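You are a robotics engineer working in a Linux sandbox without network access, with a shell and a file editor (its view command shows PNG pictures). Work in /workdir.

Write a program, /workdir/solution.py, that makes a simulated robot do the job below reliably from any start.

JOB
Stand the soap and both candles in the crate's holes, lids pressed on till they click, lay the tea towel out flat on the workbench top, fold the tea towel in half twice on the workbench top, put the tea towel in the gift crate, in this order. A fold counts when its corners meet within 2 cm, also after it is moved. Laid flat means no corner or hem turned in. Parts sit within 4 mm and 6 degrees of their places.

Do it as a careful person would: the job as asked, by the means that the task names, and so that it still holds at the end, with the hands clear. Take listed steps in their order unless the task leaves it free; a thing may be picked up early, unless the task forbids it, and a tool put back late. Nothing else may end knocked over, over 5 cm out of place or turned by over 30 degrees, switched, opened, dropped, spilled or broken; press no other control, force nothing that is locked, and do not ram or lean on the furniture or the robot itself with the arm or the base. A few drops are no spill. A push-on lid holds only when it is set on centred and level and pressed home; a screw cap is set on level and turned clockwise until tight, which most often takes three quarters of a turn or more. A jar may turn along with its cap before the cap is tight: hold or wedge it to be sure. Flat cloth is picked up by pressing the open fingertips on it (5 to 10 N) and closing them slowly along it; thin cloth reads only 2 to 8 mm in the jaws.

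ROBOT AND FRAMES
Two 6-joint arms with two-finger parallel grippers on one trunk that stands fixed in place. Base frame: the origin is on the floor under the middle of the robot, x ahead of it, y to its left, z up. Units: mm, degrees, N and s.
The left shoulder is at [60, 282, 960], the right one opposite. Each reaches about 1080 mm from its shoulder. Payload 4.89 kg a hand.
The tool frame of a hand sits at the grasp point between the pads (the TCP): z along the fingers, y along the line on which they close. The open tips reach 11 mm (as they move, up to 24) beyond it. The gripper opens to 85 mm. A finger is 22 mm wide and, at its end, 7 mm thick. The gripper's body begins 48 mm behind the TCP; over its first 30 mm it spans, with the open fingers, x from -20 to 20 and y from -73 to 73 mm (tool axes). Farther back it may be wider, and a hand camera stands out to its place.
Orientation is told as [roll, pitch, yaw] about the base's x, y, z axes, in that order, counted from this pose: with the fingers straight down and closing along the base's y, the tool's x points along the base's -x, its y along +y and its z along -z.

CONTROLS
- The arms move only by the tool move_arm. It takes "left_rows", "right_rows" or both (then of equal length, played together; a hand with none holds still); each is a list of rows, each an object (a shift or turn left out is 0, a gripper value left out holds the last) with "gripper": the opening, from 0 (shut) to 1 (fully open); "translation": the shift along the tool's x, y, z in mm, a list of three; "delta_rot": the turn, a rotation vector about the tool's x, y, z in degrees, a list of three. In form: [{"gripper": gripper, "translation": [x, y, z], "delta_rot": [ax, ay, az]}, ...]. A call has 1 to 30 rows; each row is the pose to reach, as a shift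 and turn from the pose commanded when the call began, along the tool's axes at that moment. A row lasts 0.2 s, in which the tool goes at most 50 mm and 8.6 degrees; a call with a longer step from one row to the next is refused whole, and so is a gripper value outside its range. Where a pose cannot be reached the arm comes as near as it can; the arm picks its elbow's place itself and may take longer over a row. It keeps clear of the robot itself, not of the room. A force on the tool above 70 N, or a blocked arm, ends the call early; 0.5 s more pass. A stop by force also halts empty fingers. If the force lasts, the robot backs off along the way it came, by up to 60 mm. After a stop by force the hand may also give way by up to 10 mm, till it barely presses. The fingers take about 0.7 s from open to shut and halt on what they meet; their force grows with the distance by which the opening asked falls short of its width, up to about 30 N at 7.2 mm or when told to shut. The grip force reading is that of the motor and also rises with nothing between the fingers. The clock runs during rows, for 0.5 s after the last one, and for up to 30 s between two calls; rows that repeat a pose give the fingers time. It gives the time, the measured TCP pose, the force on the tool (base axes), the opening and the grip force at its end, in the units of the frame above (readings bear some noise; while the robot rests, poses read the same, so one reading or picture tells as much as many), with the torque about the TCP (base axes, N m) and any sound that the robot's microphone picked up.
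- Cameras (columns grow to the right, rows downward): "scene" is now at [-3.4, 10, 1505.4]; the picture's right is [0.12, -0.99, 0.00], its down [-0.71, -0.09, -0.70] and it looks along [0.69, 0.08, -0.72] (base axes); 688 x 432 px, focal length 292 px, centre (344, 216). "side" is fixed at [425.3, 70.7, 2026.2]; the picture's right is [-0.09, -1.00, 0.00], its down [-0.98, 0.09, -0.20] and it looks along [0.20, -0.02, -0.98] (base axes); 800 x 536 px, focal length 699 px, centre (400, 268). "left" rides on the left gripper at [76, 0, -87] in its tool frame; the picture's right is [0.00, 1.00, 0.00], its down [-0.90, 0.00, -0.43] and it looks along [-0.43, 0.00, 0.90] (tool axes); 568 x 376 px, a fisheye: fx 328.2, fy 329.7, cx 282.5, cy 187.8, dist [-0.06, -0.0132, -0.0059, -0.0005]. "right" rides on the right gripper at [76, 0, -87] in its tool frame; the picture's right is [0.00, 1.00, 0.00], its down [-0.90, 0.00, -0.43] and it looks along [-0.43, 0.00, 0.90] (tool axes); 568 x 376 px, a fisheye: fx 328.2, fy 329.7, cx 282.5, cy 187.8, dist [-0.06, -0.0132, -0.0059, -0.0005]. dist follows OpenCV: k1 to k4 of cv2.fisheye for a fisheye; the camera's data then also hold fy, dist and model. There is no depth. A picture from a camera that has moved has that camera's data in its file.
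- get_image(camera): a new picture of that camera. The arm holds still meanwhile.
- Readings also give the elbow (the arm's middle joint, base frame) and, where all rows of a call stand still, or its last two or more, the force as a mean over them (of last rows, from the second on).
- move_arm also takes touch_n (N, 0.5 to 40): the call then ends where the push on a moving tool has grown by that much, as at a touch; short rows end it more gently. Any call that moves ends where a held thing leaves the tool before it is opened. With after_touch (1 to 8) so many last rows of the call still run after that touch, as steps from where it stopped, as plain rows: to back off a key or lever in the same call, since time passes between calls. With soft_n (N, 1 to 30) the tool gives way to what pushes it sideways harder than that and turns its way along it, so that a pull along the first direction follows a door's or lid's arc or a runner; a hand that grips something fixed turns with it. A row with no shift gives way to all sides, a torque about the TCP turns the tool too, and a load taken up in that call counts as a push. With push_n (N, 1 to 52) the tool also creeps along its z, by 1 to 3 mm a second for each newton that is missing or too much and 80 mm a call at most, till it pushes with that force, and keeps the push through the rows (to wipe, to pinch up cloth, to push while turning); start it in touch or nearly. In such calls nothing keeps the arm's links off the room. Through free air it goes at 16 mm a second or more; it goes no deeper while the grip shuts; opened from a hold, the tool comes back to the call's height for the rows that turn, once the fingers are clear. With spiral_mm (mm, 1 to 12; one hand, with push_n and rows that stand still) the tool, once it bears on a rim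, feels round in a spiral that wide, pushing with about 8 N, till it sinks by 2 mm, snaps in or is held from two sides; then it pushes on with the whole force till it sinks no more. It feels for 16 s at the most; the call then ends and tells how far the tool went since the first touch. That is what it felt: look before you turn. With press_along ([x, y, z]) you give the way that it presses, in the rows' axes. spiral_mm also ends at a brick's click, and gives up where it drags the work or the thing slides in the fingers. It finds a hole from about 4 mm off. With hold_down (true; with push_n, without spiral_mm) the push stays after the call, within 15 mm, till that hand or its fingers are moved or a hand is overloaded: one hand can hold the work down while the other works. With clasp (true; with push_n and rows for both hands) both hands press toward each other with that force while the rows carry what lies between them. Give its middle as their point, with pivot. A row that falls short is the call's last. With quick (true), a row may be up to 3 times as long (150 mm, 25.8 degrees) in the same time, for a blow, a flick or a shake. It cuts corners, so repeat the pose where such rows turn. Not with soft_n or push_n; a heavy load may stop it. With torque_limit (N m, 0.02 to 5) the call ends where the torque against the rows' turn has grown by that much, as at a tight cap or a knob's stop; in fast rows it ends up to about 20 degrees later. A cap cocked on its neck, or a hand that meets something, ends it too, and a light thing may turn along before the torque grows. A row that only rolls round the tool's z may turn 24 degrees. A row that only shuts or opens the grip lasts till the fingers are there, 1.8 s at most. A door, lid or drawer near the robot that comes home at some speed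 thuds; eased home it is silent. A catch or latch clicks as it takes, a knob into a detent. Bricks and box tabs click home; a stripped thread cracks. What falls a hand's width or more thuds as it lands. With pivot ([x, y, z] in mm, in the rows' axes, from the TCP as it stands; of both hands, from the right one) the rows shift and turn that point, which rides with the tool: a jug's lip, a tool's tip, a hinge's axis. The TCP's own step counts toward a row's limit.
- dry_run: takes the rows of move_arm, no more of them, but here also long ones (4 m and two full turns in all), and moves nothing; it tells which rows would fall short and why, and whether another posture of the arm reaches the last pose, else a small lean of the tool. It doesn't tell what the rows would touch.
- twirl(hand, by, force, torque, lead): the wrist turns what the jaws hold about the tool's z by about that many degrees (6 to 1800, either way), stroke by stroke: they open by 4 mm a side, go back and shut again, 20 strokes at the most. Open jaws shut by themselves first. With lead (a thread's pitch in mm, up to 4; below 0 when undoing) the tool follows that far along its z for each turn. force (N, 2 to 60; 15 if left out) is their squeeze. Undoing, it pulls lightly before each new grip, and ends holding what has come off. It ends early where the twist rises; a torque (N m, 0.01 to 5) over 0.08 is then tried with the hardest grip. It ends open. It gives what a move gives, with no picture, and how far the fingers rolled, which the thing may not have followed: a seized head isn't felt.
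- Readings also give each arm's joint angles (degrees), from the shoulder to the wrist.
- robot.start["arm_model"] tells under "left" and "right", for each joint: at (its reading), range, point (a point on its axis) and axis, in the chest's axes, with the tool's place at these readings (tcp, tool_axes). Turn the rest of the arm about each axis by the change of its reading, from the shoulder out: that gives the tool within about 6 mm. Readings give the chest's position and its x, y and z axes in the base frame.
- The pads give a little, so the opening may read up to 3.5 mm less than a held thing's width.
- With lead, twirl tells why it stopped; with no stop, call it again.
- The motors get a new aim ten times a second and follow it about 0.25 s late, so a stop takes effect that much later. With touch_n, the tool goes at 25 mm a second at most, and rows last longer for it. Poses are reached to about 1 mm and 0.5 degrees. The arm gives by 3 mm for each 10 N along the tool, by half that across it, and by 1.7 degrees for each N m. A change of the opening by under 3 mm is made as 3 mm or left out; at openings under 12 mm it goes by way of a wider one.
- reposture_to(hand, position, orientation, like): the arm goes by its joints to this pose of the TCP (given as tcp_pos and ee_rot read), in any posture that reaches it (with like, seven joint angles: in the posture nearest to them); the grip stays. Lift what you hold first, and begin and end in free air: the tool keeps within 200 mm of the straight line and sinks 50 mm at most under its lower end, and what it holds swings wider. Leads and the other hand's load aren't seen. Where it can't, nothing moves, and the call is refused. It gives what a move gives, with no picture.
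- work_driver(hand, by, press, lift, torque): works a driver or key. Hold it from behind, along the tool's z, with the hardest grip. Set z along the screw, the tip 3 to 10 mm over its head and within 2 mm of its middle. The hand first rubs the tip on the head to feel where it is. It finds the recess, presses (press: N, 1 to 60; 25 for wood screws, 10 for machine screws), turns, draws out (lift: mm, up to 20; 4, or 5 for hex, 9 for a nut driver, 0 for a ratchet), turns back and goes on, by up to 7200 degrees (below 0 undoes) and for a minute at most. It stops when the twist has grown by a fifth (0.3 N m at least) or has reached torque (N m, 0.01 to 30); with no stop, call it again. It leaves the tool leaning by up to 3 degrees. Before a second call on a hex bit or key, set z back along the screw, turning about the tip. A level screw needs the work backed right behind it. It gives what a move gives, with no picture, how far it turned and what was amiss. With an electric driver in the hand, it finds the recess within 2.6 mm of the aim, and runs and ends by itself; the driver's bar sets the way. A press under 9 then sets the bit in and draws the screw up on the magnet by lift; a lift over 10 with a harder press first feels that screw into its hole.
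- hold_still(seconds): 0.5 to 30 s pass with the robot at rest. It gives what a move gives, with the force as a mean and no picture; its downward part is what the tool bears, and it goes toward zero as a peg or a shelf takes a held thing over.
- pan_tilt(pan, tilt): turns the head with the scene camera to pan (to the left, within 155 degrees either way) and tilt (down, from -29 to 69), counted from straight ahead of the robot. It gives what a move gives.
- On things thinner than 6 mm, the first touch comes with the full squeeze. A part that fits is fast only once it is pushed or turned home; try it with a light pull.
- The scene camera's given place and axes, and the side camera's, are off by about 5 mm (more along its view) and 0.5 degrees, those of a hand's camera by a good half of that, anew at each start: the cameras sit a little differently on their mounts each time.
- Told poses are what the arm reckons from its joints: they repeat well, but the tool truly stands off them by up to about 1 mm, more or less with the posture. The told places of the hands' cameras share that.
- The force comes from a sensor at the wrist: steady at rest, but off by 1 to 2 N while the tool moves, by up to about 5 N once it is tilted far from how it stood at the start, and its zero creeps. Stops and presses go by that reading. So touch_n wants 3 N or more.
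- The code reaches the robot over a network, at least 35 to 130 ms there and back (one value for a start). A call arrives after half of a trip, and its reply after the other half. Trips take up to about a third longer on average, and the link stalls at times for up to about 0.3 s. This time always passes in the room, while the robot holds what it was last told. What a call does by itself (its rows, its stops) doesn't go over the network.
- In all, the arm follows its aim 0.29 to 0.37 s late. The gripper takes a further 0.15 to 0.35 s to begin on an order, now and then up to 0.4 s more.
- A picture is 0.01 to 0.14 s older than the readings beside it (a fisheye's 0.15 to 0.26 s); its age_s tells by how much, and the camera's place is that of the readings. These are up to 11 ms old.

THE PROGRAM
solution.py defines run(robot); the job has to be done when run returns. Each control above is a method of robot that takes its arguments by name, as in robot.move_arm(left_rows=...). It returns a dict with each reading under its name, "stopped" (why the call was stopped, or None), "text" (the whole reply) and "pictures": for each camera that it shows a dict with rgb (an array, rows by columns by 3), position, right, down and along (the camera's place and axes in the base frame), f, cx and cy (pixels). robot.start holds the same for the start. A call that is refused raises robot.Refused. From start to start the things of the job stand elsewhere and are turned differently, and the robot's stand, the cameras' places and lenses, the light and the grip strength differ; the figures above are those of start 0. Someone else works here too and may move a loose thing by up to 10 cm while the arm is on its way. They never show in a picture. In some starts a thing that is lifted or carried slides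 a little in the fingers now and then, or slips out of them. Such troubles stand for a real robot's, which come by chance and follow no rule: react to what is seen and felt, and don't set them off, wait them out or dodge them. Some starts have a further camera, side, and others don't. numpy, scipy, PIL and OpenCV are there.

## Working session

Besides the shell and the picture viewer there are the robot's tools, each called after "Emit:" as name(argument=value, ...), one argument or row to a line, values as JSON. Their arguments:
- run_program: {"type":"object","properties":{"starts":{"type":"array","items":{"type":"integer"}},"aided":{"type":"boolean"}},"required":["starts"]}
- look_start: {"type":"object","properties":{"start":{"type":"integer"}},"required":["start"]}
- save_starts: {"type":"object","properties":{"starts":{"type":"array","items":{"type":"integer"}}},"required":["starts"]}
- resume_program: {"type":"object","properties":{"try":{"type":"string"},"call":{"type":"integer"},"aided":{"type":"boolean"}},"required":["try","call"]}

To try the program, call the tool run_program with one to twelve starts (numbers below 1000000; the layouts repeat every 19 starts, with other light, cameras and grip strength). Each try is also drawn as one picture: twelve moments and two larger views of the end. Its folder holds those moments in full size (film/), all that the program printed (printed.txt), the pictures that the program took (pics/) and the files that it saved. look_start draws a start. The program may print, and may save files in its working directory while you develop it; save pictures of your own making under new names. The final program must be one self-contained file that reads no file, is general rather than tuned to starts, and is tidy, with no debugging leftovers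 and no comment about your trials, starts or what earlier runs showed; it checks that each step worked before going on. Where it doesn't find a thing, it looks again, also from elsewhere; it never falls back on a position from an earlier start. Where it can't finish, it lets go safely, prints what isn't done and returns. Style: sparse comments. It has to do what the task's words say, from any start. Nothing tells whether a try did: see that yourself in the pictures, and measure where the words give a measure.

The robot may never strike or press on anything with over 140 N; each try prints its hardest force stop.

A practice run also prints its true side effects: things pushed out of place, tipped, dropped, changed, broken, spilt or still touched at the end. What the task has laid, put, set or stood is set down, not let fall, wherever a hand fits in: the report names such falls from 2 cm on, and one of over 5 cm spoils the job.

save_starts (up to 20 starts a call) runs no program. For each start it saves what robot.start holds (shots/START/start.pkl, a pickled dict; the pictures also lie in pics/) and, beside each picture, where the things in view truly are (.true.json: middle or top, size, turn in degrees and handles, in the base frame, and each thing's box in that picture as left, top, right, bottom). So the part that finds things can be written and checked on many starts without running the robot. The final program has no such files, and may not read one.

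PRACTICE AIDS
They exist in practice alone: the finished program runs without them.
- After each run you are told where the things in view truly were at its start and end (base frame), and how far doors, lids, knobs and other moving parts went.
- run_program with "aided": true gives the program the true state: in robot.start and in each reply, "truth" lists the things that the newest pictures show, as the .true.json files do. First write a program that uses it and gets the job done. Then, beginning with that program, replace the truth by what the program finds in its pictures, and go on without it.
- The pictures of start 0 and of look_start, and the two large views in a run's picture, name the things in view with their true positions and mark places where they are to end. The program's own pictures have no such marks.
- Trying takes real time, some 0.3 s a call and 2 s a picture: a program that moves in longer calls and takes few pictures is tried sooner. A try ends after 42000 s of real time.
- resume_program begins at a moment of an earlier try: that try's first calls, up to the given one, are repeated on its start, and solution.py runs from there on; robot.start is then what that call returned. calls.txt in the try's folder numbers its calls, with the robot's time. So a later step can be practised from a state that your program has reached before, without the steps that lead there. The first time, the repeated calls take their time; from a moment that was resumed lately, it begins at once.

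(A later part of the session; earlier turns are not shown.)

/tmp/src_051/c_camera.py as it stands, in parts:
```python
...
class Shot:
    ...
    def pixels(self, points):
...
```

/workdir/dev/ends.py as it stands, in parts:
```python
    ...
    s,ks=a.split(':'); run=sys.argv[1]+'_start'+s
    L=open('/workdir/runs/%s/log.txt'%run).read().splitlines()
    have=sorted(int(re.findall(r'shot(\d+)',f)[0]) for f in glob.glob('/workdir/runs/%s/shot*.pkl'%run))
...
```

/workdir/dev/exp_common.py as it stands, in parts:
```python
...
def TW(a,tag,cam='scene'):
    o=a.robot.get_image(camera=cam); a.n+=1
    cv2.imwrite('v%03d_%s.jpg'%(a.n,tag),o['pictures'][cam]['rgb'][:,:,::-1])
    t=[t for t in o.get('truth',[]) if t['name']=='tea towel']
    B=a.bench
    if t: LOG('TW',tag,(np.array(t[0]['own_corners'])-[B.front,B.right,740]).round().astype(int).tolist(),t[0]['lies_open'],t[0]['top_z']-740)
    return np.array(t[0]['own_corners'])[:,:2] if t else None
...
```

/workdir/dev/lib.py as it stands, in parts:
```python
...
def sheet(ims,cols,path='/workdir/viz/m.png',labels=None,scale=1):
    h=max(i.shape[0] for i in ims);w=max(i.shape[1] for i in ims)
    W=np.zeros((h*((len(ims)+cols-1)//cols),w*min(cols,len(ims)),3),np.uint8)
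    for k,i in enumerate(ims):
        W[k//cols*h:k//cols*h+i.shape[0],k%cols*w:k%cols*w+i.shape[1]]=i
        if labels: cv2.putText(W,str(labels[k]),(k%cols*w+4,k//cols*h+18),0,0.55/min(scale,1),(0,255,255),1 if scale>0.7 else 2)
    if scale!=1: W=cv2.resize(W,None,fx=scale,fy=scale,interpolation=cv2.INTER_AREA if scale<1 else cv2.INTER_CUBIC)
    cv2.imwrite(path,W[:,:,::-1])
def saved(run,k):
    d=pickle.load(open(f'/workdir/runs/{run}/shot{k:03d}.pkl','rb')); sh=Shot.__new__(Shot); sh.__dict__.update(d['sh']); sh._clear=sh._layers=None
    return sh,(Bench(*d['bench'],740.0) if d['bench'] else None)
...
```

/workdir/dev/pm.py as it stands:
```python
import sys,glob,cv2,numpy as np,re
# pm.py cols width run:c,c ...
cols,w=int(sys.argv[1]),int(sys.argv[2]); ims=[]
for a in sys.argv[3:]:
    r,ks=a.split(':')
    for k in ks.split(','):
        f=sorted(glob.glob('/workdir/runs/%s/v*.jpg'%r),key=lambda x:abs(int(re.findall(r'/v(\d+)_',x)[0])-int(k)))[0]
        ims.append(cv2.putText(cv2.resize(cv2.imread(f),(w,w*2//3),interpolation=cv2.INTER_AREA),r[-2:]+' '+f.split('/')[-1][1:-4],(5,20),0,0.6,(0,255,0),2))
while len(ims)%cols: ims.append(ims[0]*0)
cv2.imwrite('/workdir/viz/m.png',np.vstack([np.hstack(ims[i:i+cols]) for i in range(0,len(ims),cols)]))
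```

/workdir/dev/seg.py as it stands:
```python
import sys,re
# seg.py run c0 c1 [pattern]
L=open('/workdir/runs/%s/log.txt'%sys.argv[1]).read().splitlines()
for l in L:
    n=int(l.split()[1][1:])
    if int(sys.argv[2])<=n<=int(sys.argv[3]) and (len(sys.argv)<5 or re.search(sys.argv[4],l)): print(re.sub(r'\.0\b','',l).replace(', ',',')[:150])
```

View /workdir/viz/m.png

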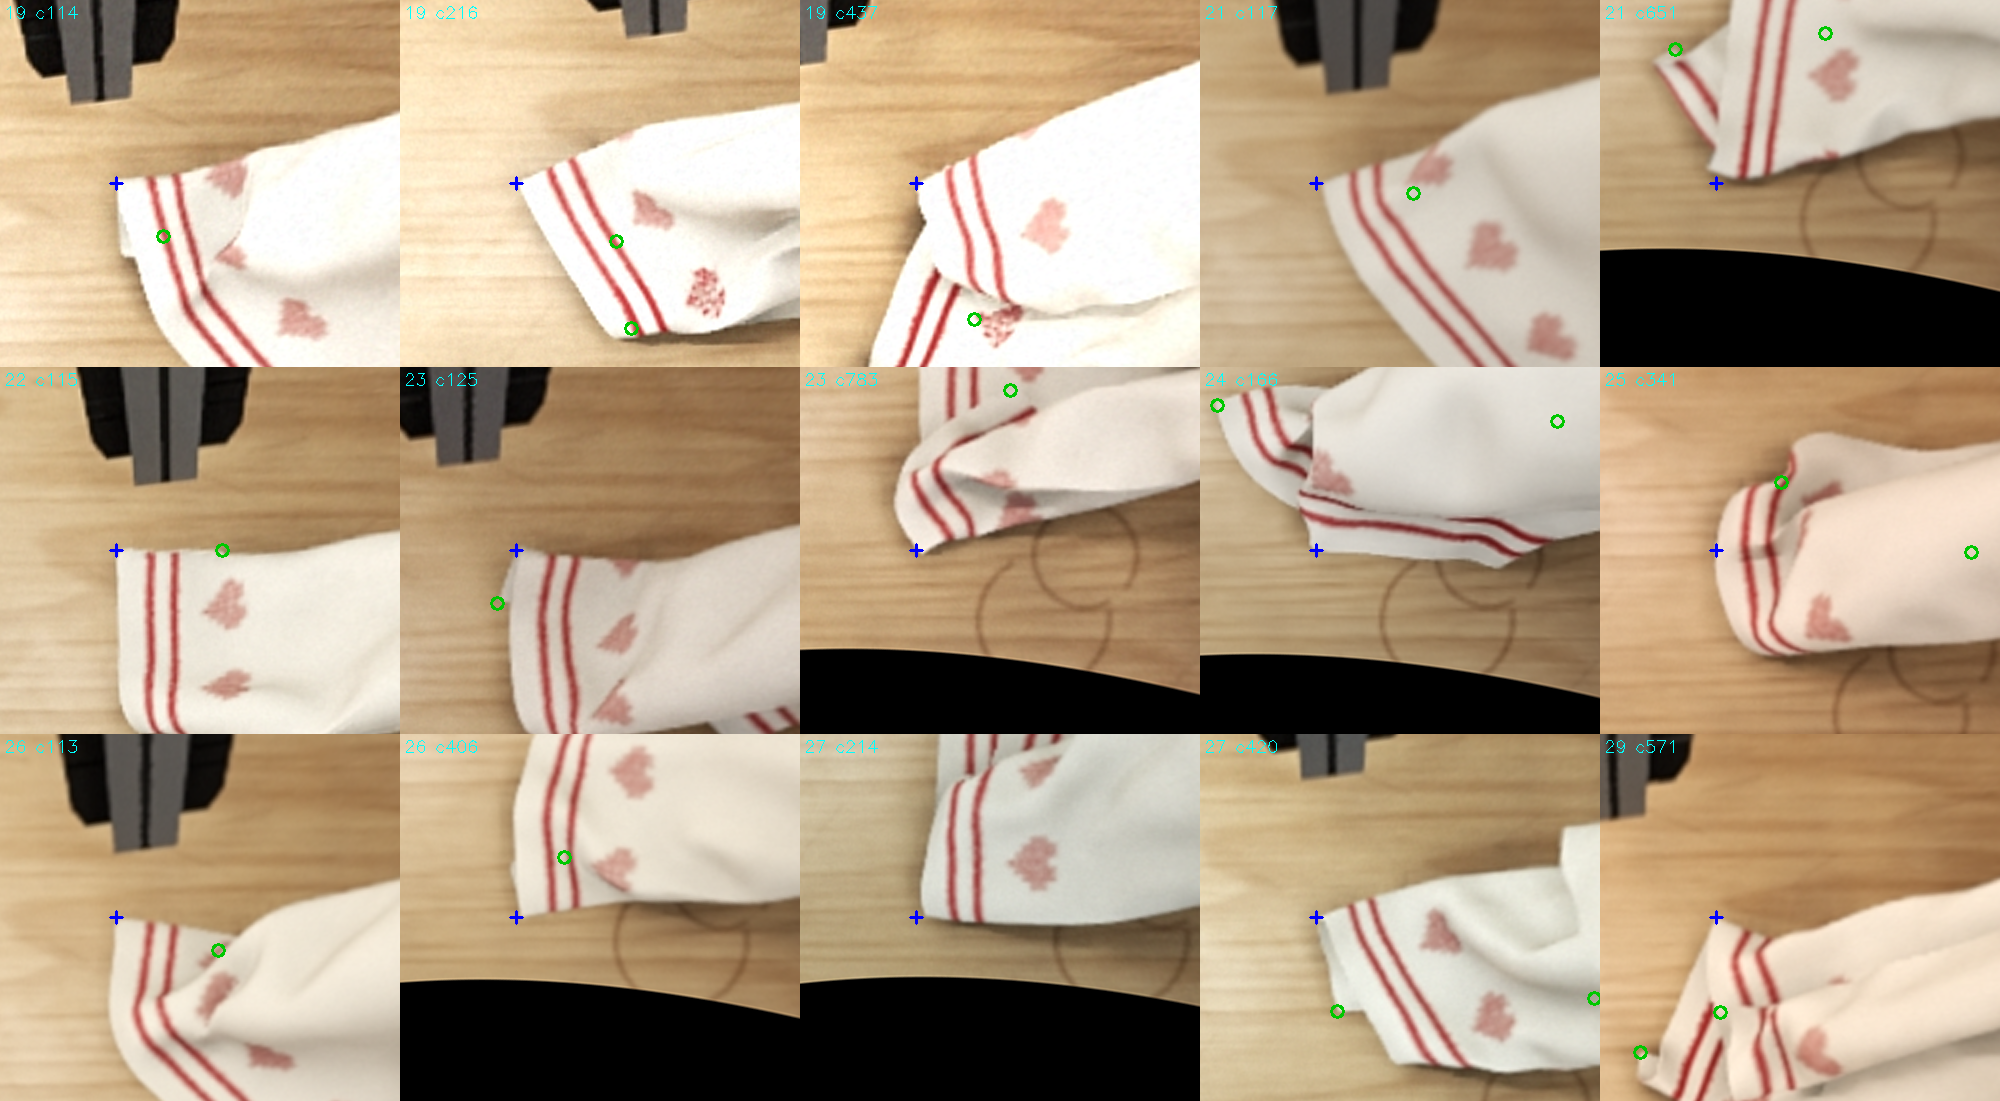

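```bash
cd /workdir/dev; cat > hpics.py <<'EOF'
from lib import *
import ast,re
LOG=lambda *a:0
def cs(l): return np.array(ast.literal_eval(l[l.index('[['):l.index(']]')+2]),float)
ims=[];lab=[]
for a in sys.argv[2:]:
    s,ks=a.split(':'); run=sys.argv[1]+'_start'+s
    L=open('/workdir/runs/%s/log.txt'%run).read().splitlines()
    for k in map(int,ks.split(',')):
        t=cs(next(l for l in L if int(l.split()[1][1:])==k and ' TW hang' in l))
        sh,B=saved(run,k-1); o=np.array([B.front,B.right,740]); im=sh.rgb.copy()
        for c in t: cv2.circle(im,tuple(int(v) for v in sh.pixels(c+o)),5,(0,220,0),1)
        ims.append(im[:,110:460]); lab.append('%s c%d %s'%(s,k,t[np.argmin(t[:,2])].astype(int).tolist()))
sheet(ims,5,labels=lab,scale=1.1)
EOF
python3 hpics.py 052 19:114,216,437 21:117,651 22:115 23:125,783 24:166 25:341 26:113,406 27:214,420 29:571
```

```text
(no output)
```

View /workdir/viz/m.png

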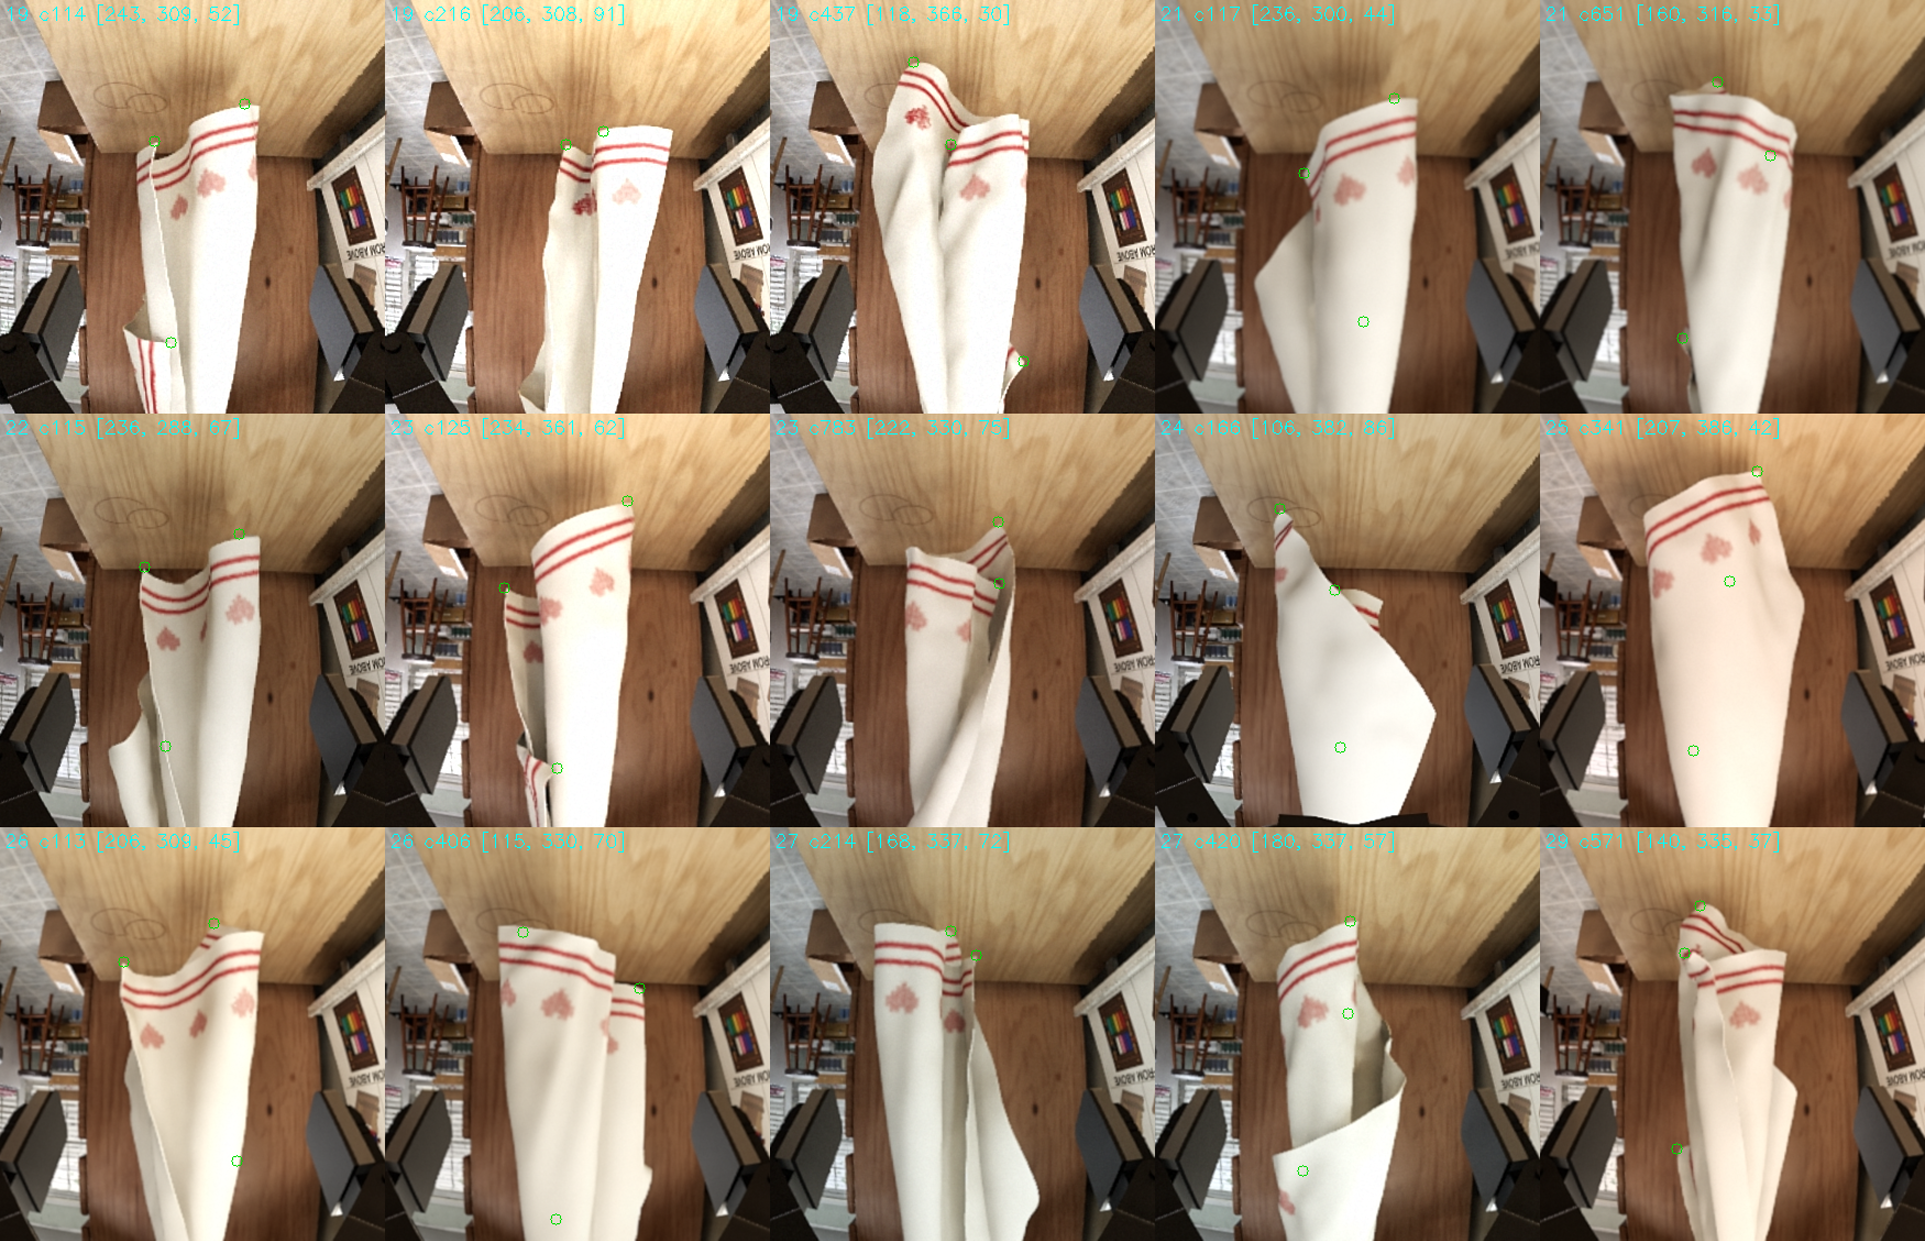

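```bash
cd /workdir; python3 - <<'EOF'
import glob,ast,numpy as np,cv2,re
def cs(l): return np.array(ast.literal_eval(l[l.index('[['):l.index(']]')+2]),float)
ims=[]
for d in sorted(glob.glob('runs/052_start*')):
    L=open(d+'/log.txt').read().splitlines()
    for i,l in enumerate(L):
        if ' TW before' in l and not any('draw back' in x for x in L[i:i+7]):
            c=cs(l); top=np.argsort(-c[:,2])[:2]
            if set(top) in({0,1},{2,3}) and c[top,2].min()>290:
                n=int(l.split()[1][1:]); print(d[-2:],n,str(c.astype(int).tolist()).replace(' ',''),str(cs(L[i+1])[:,0].astype(int).tolist()),L[i+2].split(' ',2)[2][:40])
                a=cv2.imread('%s/v%03d_before.jpg'%(d,n)); b=cv2.imread('%s/v%03d_midlay.jpg'%(d,n+3))
                ims.append(cv2.putText(np.vstack([a[70:230,270:560],b[140:300,270:560]]),'%s %d'%(d[-2:],n),(3,16),0,0.6,(0,255,0),2))
while len(ims)%6: ims.append(ims[0]*0)
cv2.imwrite('viz/m.png',cv2.resize(np.vstack([np.hstack(ims[i:i+6]) for i in range(0,len(ims),6)]),None,fx=1.1,fy=1.1))
EOF
python3 dev/seg.py 052_start30 570 660 | tail -22
```

```text
19 989 [[351,568,319],[328,117,304],[362,107,78],[345,557,135]] [86, 58, 283, 227] open 324 [-5.0, 21.0]
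21 361 [[336,542,56],[370,108,121],[316,96,344],[348,544,308]] [296, 222, 74, 74] open 229 [-33.2, 29.0]
21 959 [[360,86,57],[338,546,66],[346,564,309],[346,92,311]] [282, 296, 76, 76] open 277 [26.0, 30.0]
22 371 [[342,572,298],[334,98,312],[328,146,66],[316,426,259]] [76, 66, 252, 56] open 275 [-38.0, 36.0]
22 852 [[354,156,58],[348,572,225],[358,574,327],[340,104,303]] [288, 170, 90, 66] open 288 [-38.0, 21.4]
22 945 [[342,96,304],[348,570,309],[358,572,53],[358,118,112]] [80, 80, 292, 250] open 283 [21.0, 51.0]
23 168 [[314,102,69],[340,572,50],[338,568,307],[366,126,345]] [272, 292, 68, 112] open 278 [-1.0, 20.7]
23 400 [[354,595,90],[360,128,51],[332,106,315],[350,569,313]] [238, 322, 68, 80] open 325 [-10.3, 31.0]
23 598 [[348,113,294],[348,591,301],[362,592,62],[342,122,56]] [70, 76, 280, 284] open 335 [-16.0, -7.0]
23 656 [[360,122,292],[338,579,327],[340,587,87],[342,152,174]] [78, 82, 280, 194] open 338 [-38.0, -6.0]
23 945 [[338,90,86],[376,545,65],[342,588,307],[336,131,309]] [270, 300, 74, 66] open 317 [-9.0, 12.0]
24 428 [[337,570,307],[332,138,334],[312,110,146],[360,536,51]] [70, 82, 171, 297] open 313 [-27.0, 10.0]
24 521 [[346,574,309],[347,128,316],[338,72,156],[375,524,62]] [76, 81, 222, 294] open 328 [-34.0, 12.2]
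24 610 [[344,572,310],[338,140,325],[342,110,155],[370,524,55]] [73, 82, 183, 304] open 311 [-36.0, 17.0]
24 1003 [[357,136,57],[314,566,153],[352,570,334],[332,104,313]] [294, 170, 96, 64] open 307 [-38.0, 6.0]
25 191 [[348,98,314],[342,570,307],[373,544,58],[362,76,125]] [74, 74, 303, 219] open 261 [-21.0, 24.0]
25 289 [[386,516,61],[356,224,232],[332,138,312],[348,544,309]] [342, 117, 66, 80] open 247 [-38.0, 32.6]
26 608 [[348,583,103],[387,170,109],[350,110,319],[344,544,308]] [267, 253, 81, 72] open 219 [-10.0, 1.0]
26 928 [[350,567,325],[337,149,328],[330,196,104],[329,545,273]] [94, 81, 212, 59] open 238 [-38.0, -31.0]
27 461 [[326,101,72],[324,559,118],[348,556,309],[318,96,318]] [276, 226, 78, 58] open 298 [-12.0, 40.0]
29 592 [[376,624,175],[336,179,67],[352,97,327],[342,571,319]] [204, 266, 94, 80] open 327 [-38.0, 20.0]
30 345 [[358,348,165],[364,146,99],[334,106,317],[366,556,323]] [168, 282, 68, 100] open 280 [-38.0, 21.6]
30 457 [[338,536,295],[324,116,338],[338,128,180],[330,332,156]] [64, 76, 70, 144] open 248 [-38.0, -38.0]
1324 c573 TW laid [[314,622,51],[222,200,1],[240,50,3],[142,472,28]] 0.4 76
1334 c579 apex left [155.1,94.7]
1336 c581 take left [136,432] False False [1,-0.2]
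1345 c584 pinched left 55 0 0 2
1353 c587 span 386.3 True [[1,-6,-1],[1,4,-0]] [2,2.3]
1358 c590 span 386.4 True [[1,-6,-1],[-0,4,-0]] [2,2.3]
1368 c594 TW before [[390,524,75],[348,150,184],[324,160,247],[362,562,292]] 0.2 336
1374 c597 TW midlay [[276,542,6],[210,144,5],[58,160,1],[96,562,13]] 0.6 65
1374 c597 open 254 [11,33]
1399 c609 TROUBLE the towel was not found
1406 c615 TW packed [[-168,306,-739],[-8,182,-722],[60,318,-736],[-60,590,-729]] 0.3 -674
1410 c618 STATE {'bench': (466.5,-378.5),'crate': [669.6,414.3,91.1],'mounts': {'left': [1.05,-2.88,2.74,0.29,0.13,0.15],'right': [-0.4,4.19,3.79,-0.1
1425 c627 TROUBLE the towel was not found
1433 c633 TW packed [[-168,306,-739],[-8,182,-722],[60,318,-736],[-60,590,-729]] 0.3 -674
1436 c636 STATE {'bench': (466.5,-378.5),'crate': [669.4,414.6,91.1],'mounts': {'left': [1.05,-2.88,2.74,0.29,0.13,0.15],'right': [-0.4,4.19,3.79,-0.1
1454 c645 TROUBLE the towel was not found
1461 c651 TW packed [[-168,306,-739],[-8,182,-722],[60,318,-736],[-60,590,-729]] 0.3 -674
1464 c654 STATE {'bench': (466.5,-378.5),'crate': [669.3,414.4,91.1],'mounts': {'left': [1.05,-2.88,2.74,0.29,0.13,0.15],'right': [-0.4,4.19,3.79,-0.1
```

View /workdir/viz/m.png

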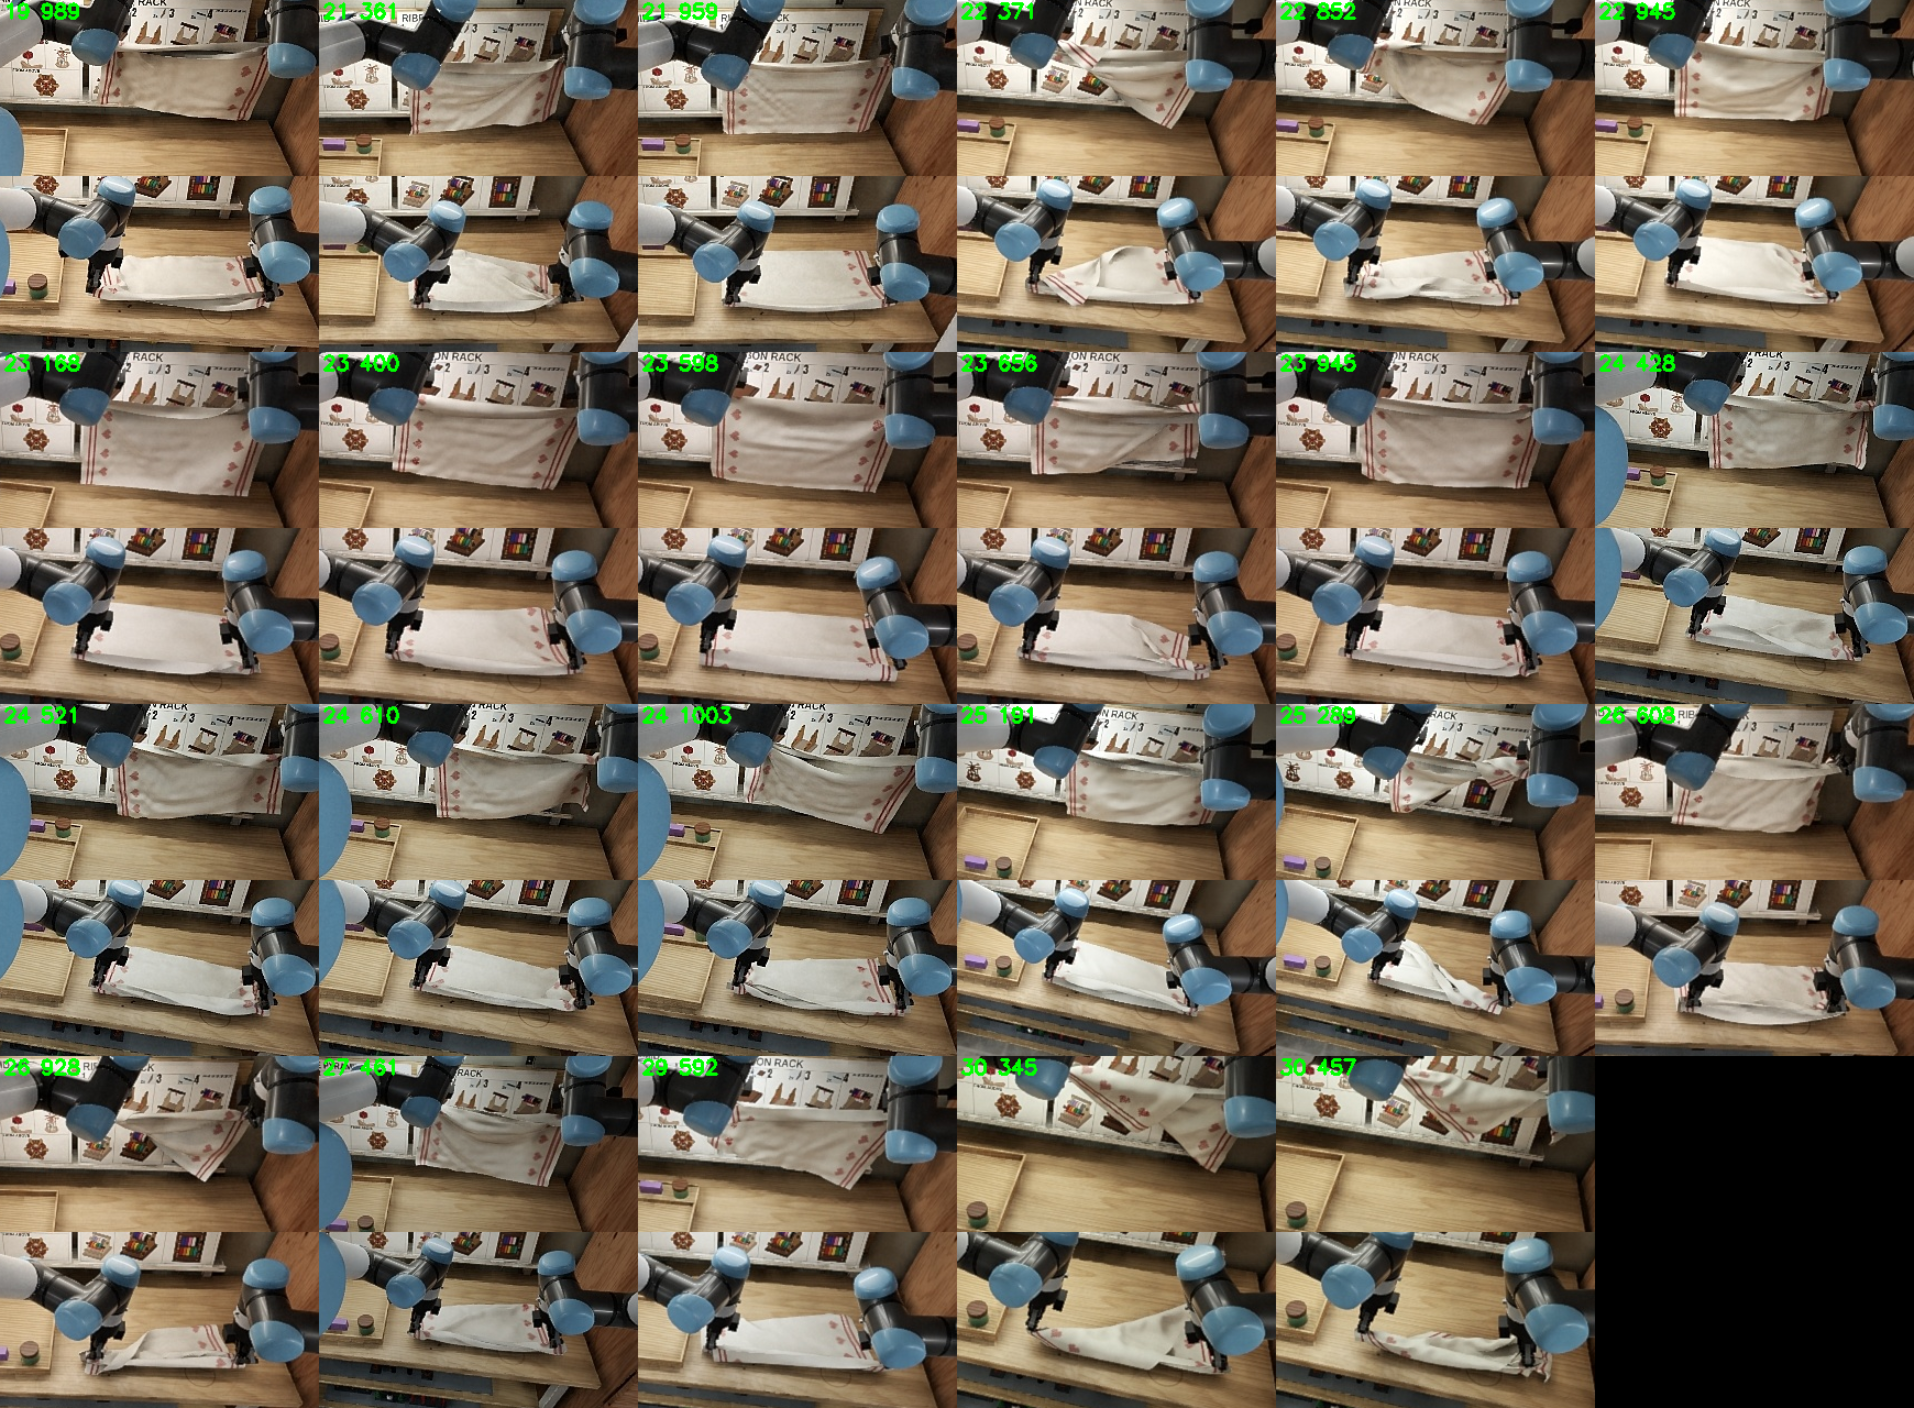

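```bash
cd /workdir; for x in "20 515 531" "20 625 641" "23 298 313" "24 748 763" "27 685 700" "27 838 853" "28 200 215" "26 199 214" "20 199 214"; do set -- $x; echo "== $1"; python3 dev/seg.py 052_start$1 $2 $3 'TW|^\S+ \S+ \[' | cut -d' ' -f2- | sed 's/TW //' | cut -c1-90; done; grep -h " span " runs/052_*/log.txt | awk '{print int($4/30)*30}' | sort -n | uniq -c | tr '\n' ' '; python3 dev/pm.py 4 480 052_start23:305,307,309,313 052_start24:755,757,759,763 052_start28:207,209,211,215
```

```text
== 20
c519 pinch [[339,108,1],[339,542,1],[14,532,1],[14,114,1]] 0.9 25
c522 hung [[322,170,28],[317,208,19],[3,162,36],[48,108,56]] 0.1 260
c522 [1.6,2.4]
c525 down [[324,262,3],[325,258,1],[-1,278,1],[1,282,4]] 0.5 30
c531 survey [[324,262,3],[325,258,1],[-1,276,1],[1,280,3]] 0.5 17
== 20
c629 pinch [[330,104,6],[339,538,5],[13,542,3],[6,122,1]] 0.9 26
c632 hung [[327,152,30],[328,188,20],[14,170,21],[17,164,47]] 0.1 256
c632 [2.4,9.2]
c635 down [[328,264,8],[334,256,1],[8,262,1],[7,278,3]] 0.5 26
c641 survey [[328,262,8],[334,256,1],[8,262,1],[7,278,3]] 0.5 17
== 23
c301 pinch [[334,584,6],[340,152,15],[20,134,2],[8,566,2]] 0.9 22
c304 hung [[338,183,22],[320,146,25],[16,131,26],[28,159,26]] 0.1 257
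c304 [2,2]
c307 down [[342,260,1],[328,260,20],[8,256,6],[16,262,1]] 0.5 25
c313 survey [[342,260,1],[328,260,20],[8,256,6],[16,262,1]] 0.5 20
== 24
c751 pinch [[330,116,1],[332,560,6],[10,562,1],[9,132,13]] 0.9 19
c754 hung [[347,128,29],[325,144,17],[22,102,19],[34,104,23]] 0.1 253
c754 [2.1,1.6]
c757 down [[346,220,2],[330,224,1],[7,222,9],[25,216,15]] 0.5 26
c763 survey [[346,220,1],[330,224,1],[7,222,9],[25,216,15]] 0.5 18
== 27
c688 pinch [[18,120,1],[14,550,1],[338,559,1],[342,126,1]] 0.9 18
c691 hung [[10,155,31],[24,177,24],[338,161,20],[312,165,25]] 0.1 256
c691 [2,2]
c694 down [[12,256,3],[18,257,1],[342,260,6],[322,262,3]] 0.5 23
c700 survey [[12,256,3],[18,257,1],[342,259,6],[322,262,3]] 0.5 19
== 27
c841 pinch [[340,541,4],[324,105,7],[2,123,2],[14,535,1]] 0.9 23
c844 hung [[340,171,21],[326,147,29],[10,182,35],[32,187,21]] 0.1 256
c844 [2.4,2.4]
c847 down [[336,258,5],[322,260,11],[0,275,4],[12,264,6]] 0.5 25
c853 survey [[336,258,5],[322,260,11],[0,275,4],[12,264,6]] 0.5 12
== 28
c203 pinch [[344,94,1],[340,524,13],[18,528,3],[18,90,1]] 0.9 22
c206 hung [[336,172,29],[336,184,25],[18,170,20],[20,156,23]] 0.1 256
c206 [2.3,2.3]
c209 down [[344,258,1],[324,272,1],[14,260,1],[16,256,5]] 0.5 26
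c215 survey [[344,258,1],[324,272,1],[14,260,1],[16,256,5]] 0.5 10
== 26
c202 pinch [[343,114,1],[343,550,1],[18,547,1],[15,114,2]] 1 18
c205 hung [[343,161,28],[340,161,21],[20,165,18],[23,150,25]] 0.1 255
c205 [2.3,2.3]
c208 down [[345,256,2],[343,256,1],[17,258,1],[17,255,4]] 0.5 25
c214 survey [[345,256,2],[343,256,1],[17,257,1],[17,255,4]] 0.5 6
== 20
c202 pinch [[15,114,4],[17,546,1],[343,546,1],[341,112,1]] 0.9 18
c205 hung [[17,152,24],[23,158,21],[336,178,19],[333,164,28]] 0.1 255
c205 [2.4,2]
c208 down [[14,256,6],[12,260,4],[337,256,1],[338,256,3]] 0.5 25
c214 survey [[14,256,6],[12,260,4],[337,256,1],[338,256,3]] 0.5 10
      2 330      32 360      18 390      99 420     128 450      48 480      34 510      19 540       4 570 
```

View /workdir/viz/m.png

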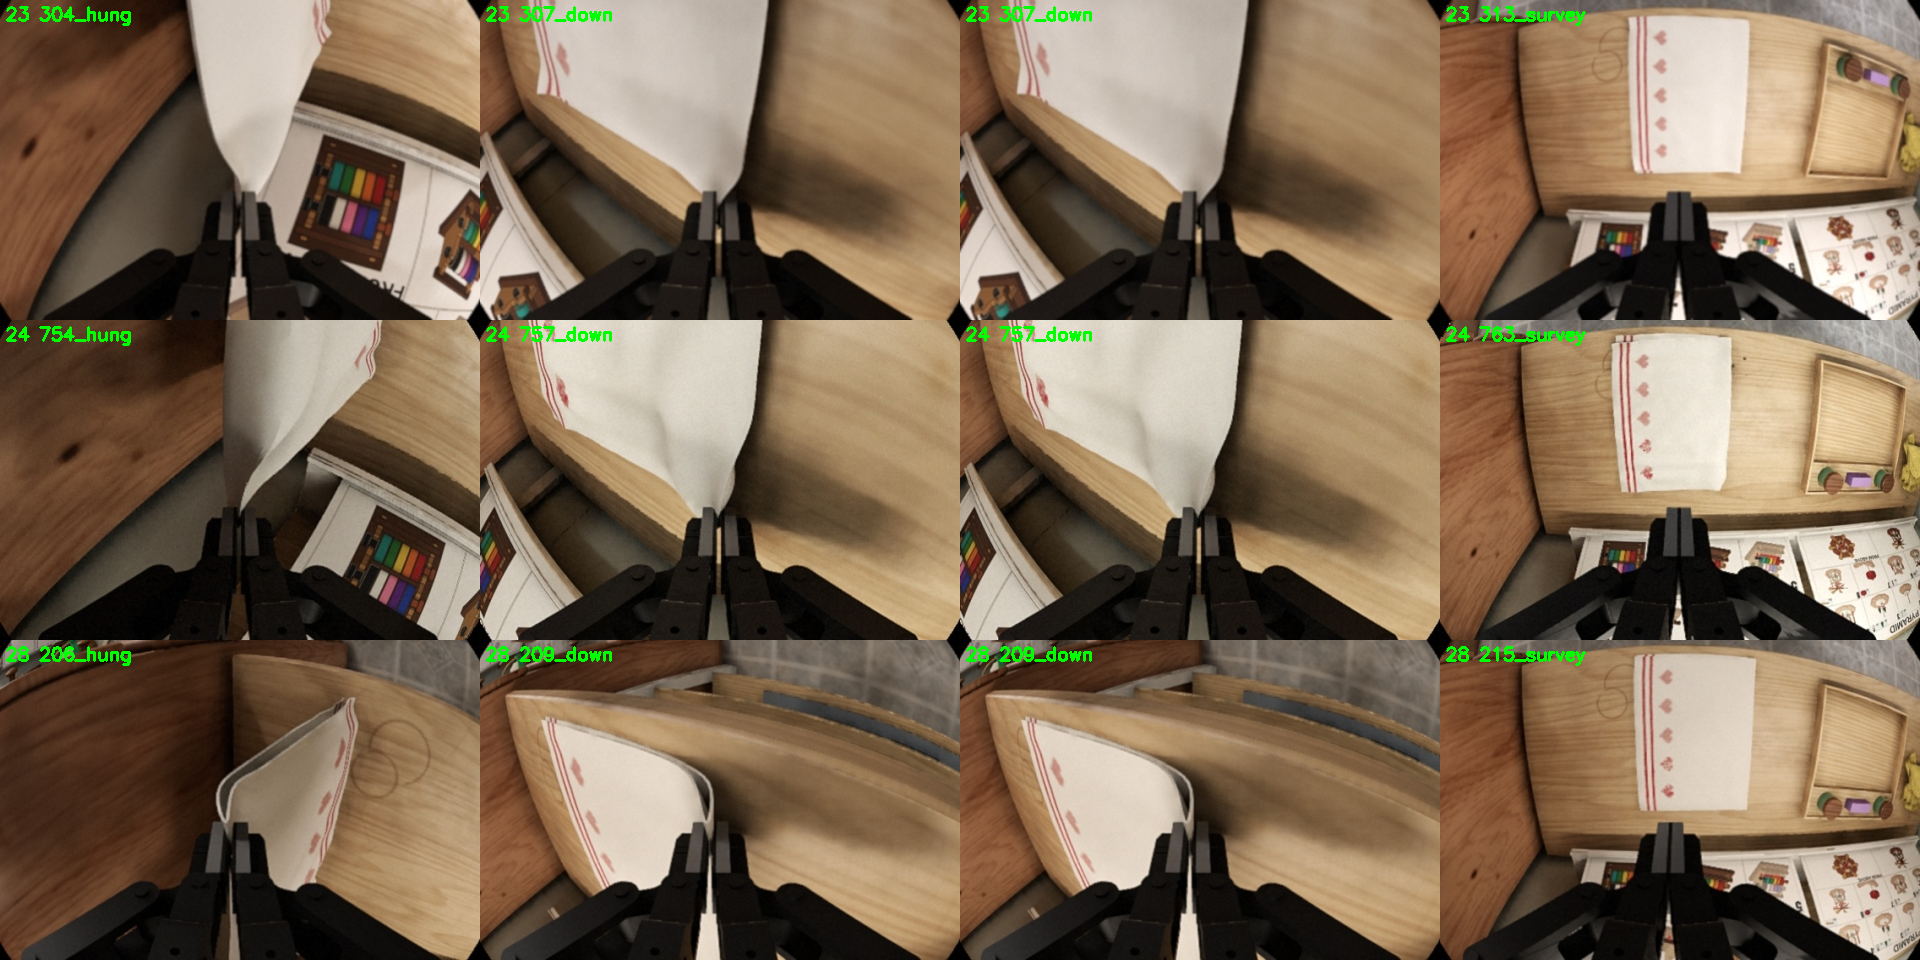

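```bash
cd /workdir; cat > dev/f1.py <<'EOF'
import sys,re,glob,ast,numpy as np
def cs(l): return np.array(ast.literal_eval(l[l.index('[['):l.index(']]')+2]),float)
for d in sorted(glob.glob('/workdir/runs/%s_start*'%sys.argv[1])):
    L=open(d+'/log.txt').read().splitlines()
    for i,l in enumerate(L):
        if ' TW survey' in l: last=l
        if l.split()[2]=='frame': fr=l
        if ' TW pinch' in l and float(last.split()[-2])>0.9:
            a,b=cs(last),cs(l); o=sorted(range(4),key=lambda k:(a[k,0]>170,a[k,1])); sh=(b-a)[o]
            e=cs(next(x for x in L[i:] if ' TW survey' in x))[o]
            f0=ast.literal_eval(fr[fr.index('['):fr.index(']')+1])
            print(d[-2:],l.split()[1],'z',a[o,2].astype(int).tolist(),'top',last.split()[-1],'FRcorner err',(f0-a[o[0],:2]).round().tolist(),'dy front',sh[:2,1].tolist(),'back',sh[2:,1].tolist(),'gaps',L[i+2].split(' ',2)[2][:10],'res',(e[0]-e[1])[:2].tolist(),(e[2]-e[3])[:2].tolist())
EOF
python3 dev/f1.py 052 | sed 's/\.0\b//g; s/, /,/g'
```

```text
19 c699 z [1,6,1,12] top 12 FRcorner err [-3,-4] dy front [17,-19] back [17,-20] gaps [2.4,2.4] res [7,1] [7,0]
20 c202 z [4,1,1,1] top 4 FRcorner err [-0,-4] dy front [18,-18] back [16,-24] gaps [2.4,2] res [2,-4] [1,0]
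20 c352 z [1,1,1,1] top 4 FRcorner err [-0,-4] dy front [18,-18] back [16,-24] gaps [2.4,2] res [3,-4] [2,0]
20 c519 z [1,1,1,1] top 10 FRcorner err [-0,-5] dy front [22,-30] back [18,-22] gaps [1.6,2.4] res [2,4] [-1,4]
20 c629 z [1,3,5,5] top 10 FRcorner err [2,-6] dy front [26,-20] back [18,-22] gaps [2.4,9.2] res [-1,16] [-6,6]
20 c816 z [5,4,1,4] top 6 FRcorner err [2,-4] dy front [16,-16] back [18,-20] gaps [2.4,2] res [10,2] [9,-2]
22 c503 z [6,3,1,2] top 9 FRcorner err [-5,-4] dy front [12,-18] back [18,-22] gaps [2.4,2.4] res [-2,0] [-6,0]
23 c301 z [2,2,15,5] top 15 FRcorner err [-3,1] dy front [17,-21] back [18,-22] gaps [2,2] res [-8,-6] [-14,0]
24 c751 z [13,1,1,7] top 13 FRcorner err [-3,-4] dy front [18,-20] back [14,-14] gaps [2.1,1.6] res [18,-6] [16,-4]
26 c202 z [2,1,1,1] top 4 FRcorner err [-2,-1] dy front [20,-18] back [19,-21] gaps [2.3,2.3] res [0,-2] [2,0]
27 c688 z [1,1,1,1] top 8 FRcorner err [-1,-4] dy front [16,-23] back [21,-22] gaps [2,2] res [-6,-1] [-20,3]
27 c841 z [2,1,7,4] top 8 FRcorner err [-2,-5] dy front [35,-23] back [16,-22] gaps [2.4,2.4] res [-12,11] [-14,2]
28 c203 z [1,3,1,13] top 13 FRcorner err [-4,-1] dy front [18,-18] back [18,-24] gaps [2.3,2.3] res [2,-4] [20,-14]
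28 c593 z [8,1,1,4] top 8 FRcorner err [-4,-5] dy front [14,-20] back [18,-24] gaps TW survey  res [-4,-434] [-6,-404]
28 c686 z [1,1,6,1] top 14 FRcorner err [-1,-3] dy front [32,-20] back [22,-34] gaps TW survey  res [-24,-420] [-26,-394]
28 c777 z [9,1,5,5] top 9 FRcorner err [-4,-5] dy front [18,-18] back [18,-26] gaps [2.3,2.1] res [4,-4] [4,0]
28 c937 z [1,2,1,4] top 7 FRcorner err [-4,-4] dy front [16,-24] back [18,-22] gaps [2.3,2.1] res [8,-2] [10,4]
29 c227 z [6,1,1,1] top 8 FRcorner err [-4,-2] dy front [19,-18] back [17,-23] gaps [2.4,2.4] res [-2,-2] [-6,-2]
```

```bash
cd /workdir; python3 dev/seg.py 052_start19 750 790 | cut -d' ' -f2-;  python3 dev/seg.py 052_start20 868 915 'TW|\] *$|edge' | cut -d' ' -f2- ; grep -h " edges " runs/052_*/log.txt | cut -d' ' -f4- | tr '\n' ';'; python3 dev/pm.py 4 480 052_start19:761,773,775,778,780,788 052_start20:899,913
```

```text
c752 TW survey [[43,538,2],[48,539,1],[49,533,9],[44,531,9]] 0.3 15
c752 frame [45.1,300] [164.1,240.1,166.1,240.2] skew 2.2 stray 1.5 blunt 2.4
c756 wiped [[0.9,-0,4.2],[1.2,-0.7,3.3]] [[2,0,5],[1,-1,6]]
c761 TW survey [[-22,537,-23],[-19,537,-22],[-33,533,-1],[-34,530,-13]] 0.3 14
c761 edge [-1.1,-1.2] 88.8 1
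c761 bring [0,0]
c764 slide [0.2,-0] 0
c764 line 90 (0,0) (0,0) (36,0,(0,-10))
c769 edges 839 0.7
c773 TW stood [[0,536,34],[-18,529,7],[25,530,49],[12,522,47]] 0.2 51
c775 TW pinch [[-1,531,37],[-16,529,10],[19,530,51],[11,522,48]] 0.2 52
c778 TW hung [[328,908,214],[327,768,40],[313,904,241],[316,887,233]] 0.1 243
c778 [4.8,6]
c780 TW down [[186,908,30],[315,768,12],[190,904,60],[187,887,53]] 0.2 62
c788 TW packed [[156,903,7],[316,768,10],[142,903,19],[133,888,16]] 0.2 33
c788 frame [150.6,88.6] [153.3,244.4,146.5,222] skew 0.8 stray 15.1 blunt 5.9
c869 TW survey [[54,438,12],[42,438,2],[50,448,2],[54,448,1]] 0.3 18
c873 wiped [[0.9,-0.2,4.3],[0.5,0.2,3.1]] [[2,0,6],[1,0,6]]
c878 TW survey [[-32,438,3],[-35,438,-14],[-27,450,-13],[-23,448,-13]] 0.3 18
c878 edge [0.5,0.9] 88.2 -3.9
c878 bring [0,-50]
c894 edges 779 0.8
c898 TW stood [[19,436,39],[18,432,44],[6,444,40],[0,444,31]] 0.2 51
c900 TW pinch [[14,436,41],[15,430,49],[11,444,39],[7,444,29]] 0.2 51
c903 TW hung [[254,850,232],[250,844,236],[256,858,227],[261,858,218]] 0.1 242
c903 [4.4,5.2]
c905 TW down [[111,850,49],[107,844,54],[111,858,43],[115,858,33]] 0.2 59
c913 TW packed [[95,858,20],[83,854,7],[88,862,7],[95,860,7]] 0.3 20
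1005 1.0;1186 0.8;580 1.0;839 0.7;974 1.0;1180 1.0;924 1.0;1190 1.0;955 1.0;854 1.0;1202 0.9;1104 1.0;1225 0.9;548 1.0;779 0.8;1079 1.0;1214 1.0;1148 1.0;880 1.0;887 1.0;1052 0.9;586 1.0;743 0.6;858 1.0;861 1.0;1220 1.0;677 1.0;1188 1.0;557 1.0;853 0.4;761 1.0;777 1.0;715 1.0;1204 0.9;940 1.0;1208 1.0;681 1.0;1054 1.0;552 1.0;736 0.4;
```

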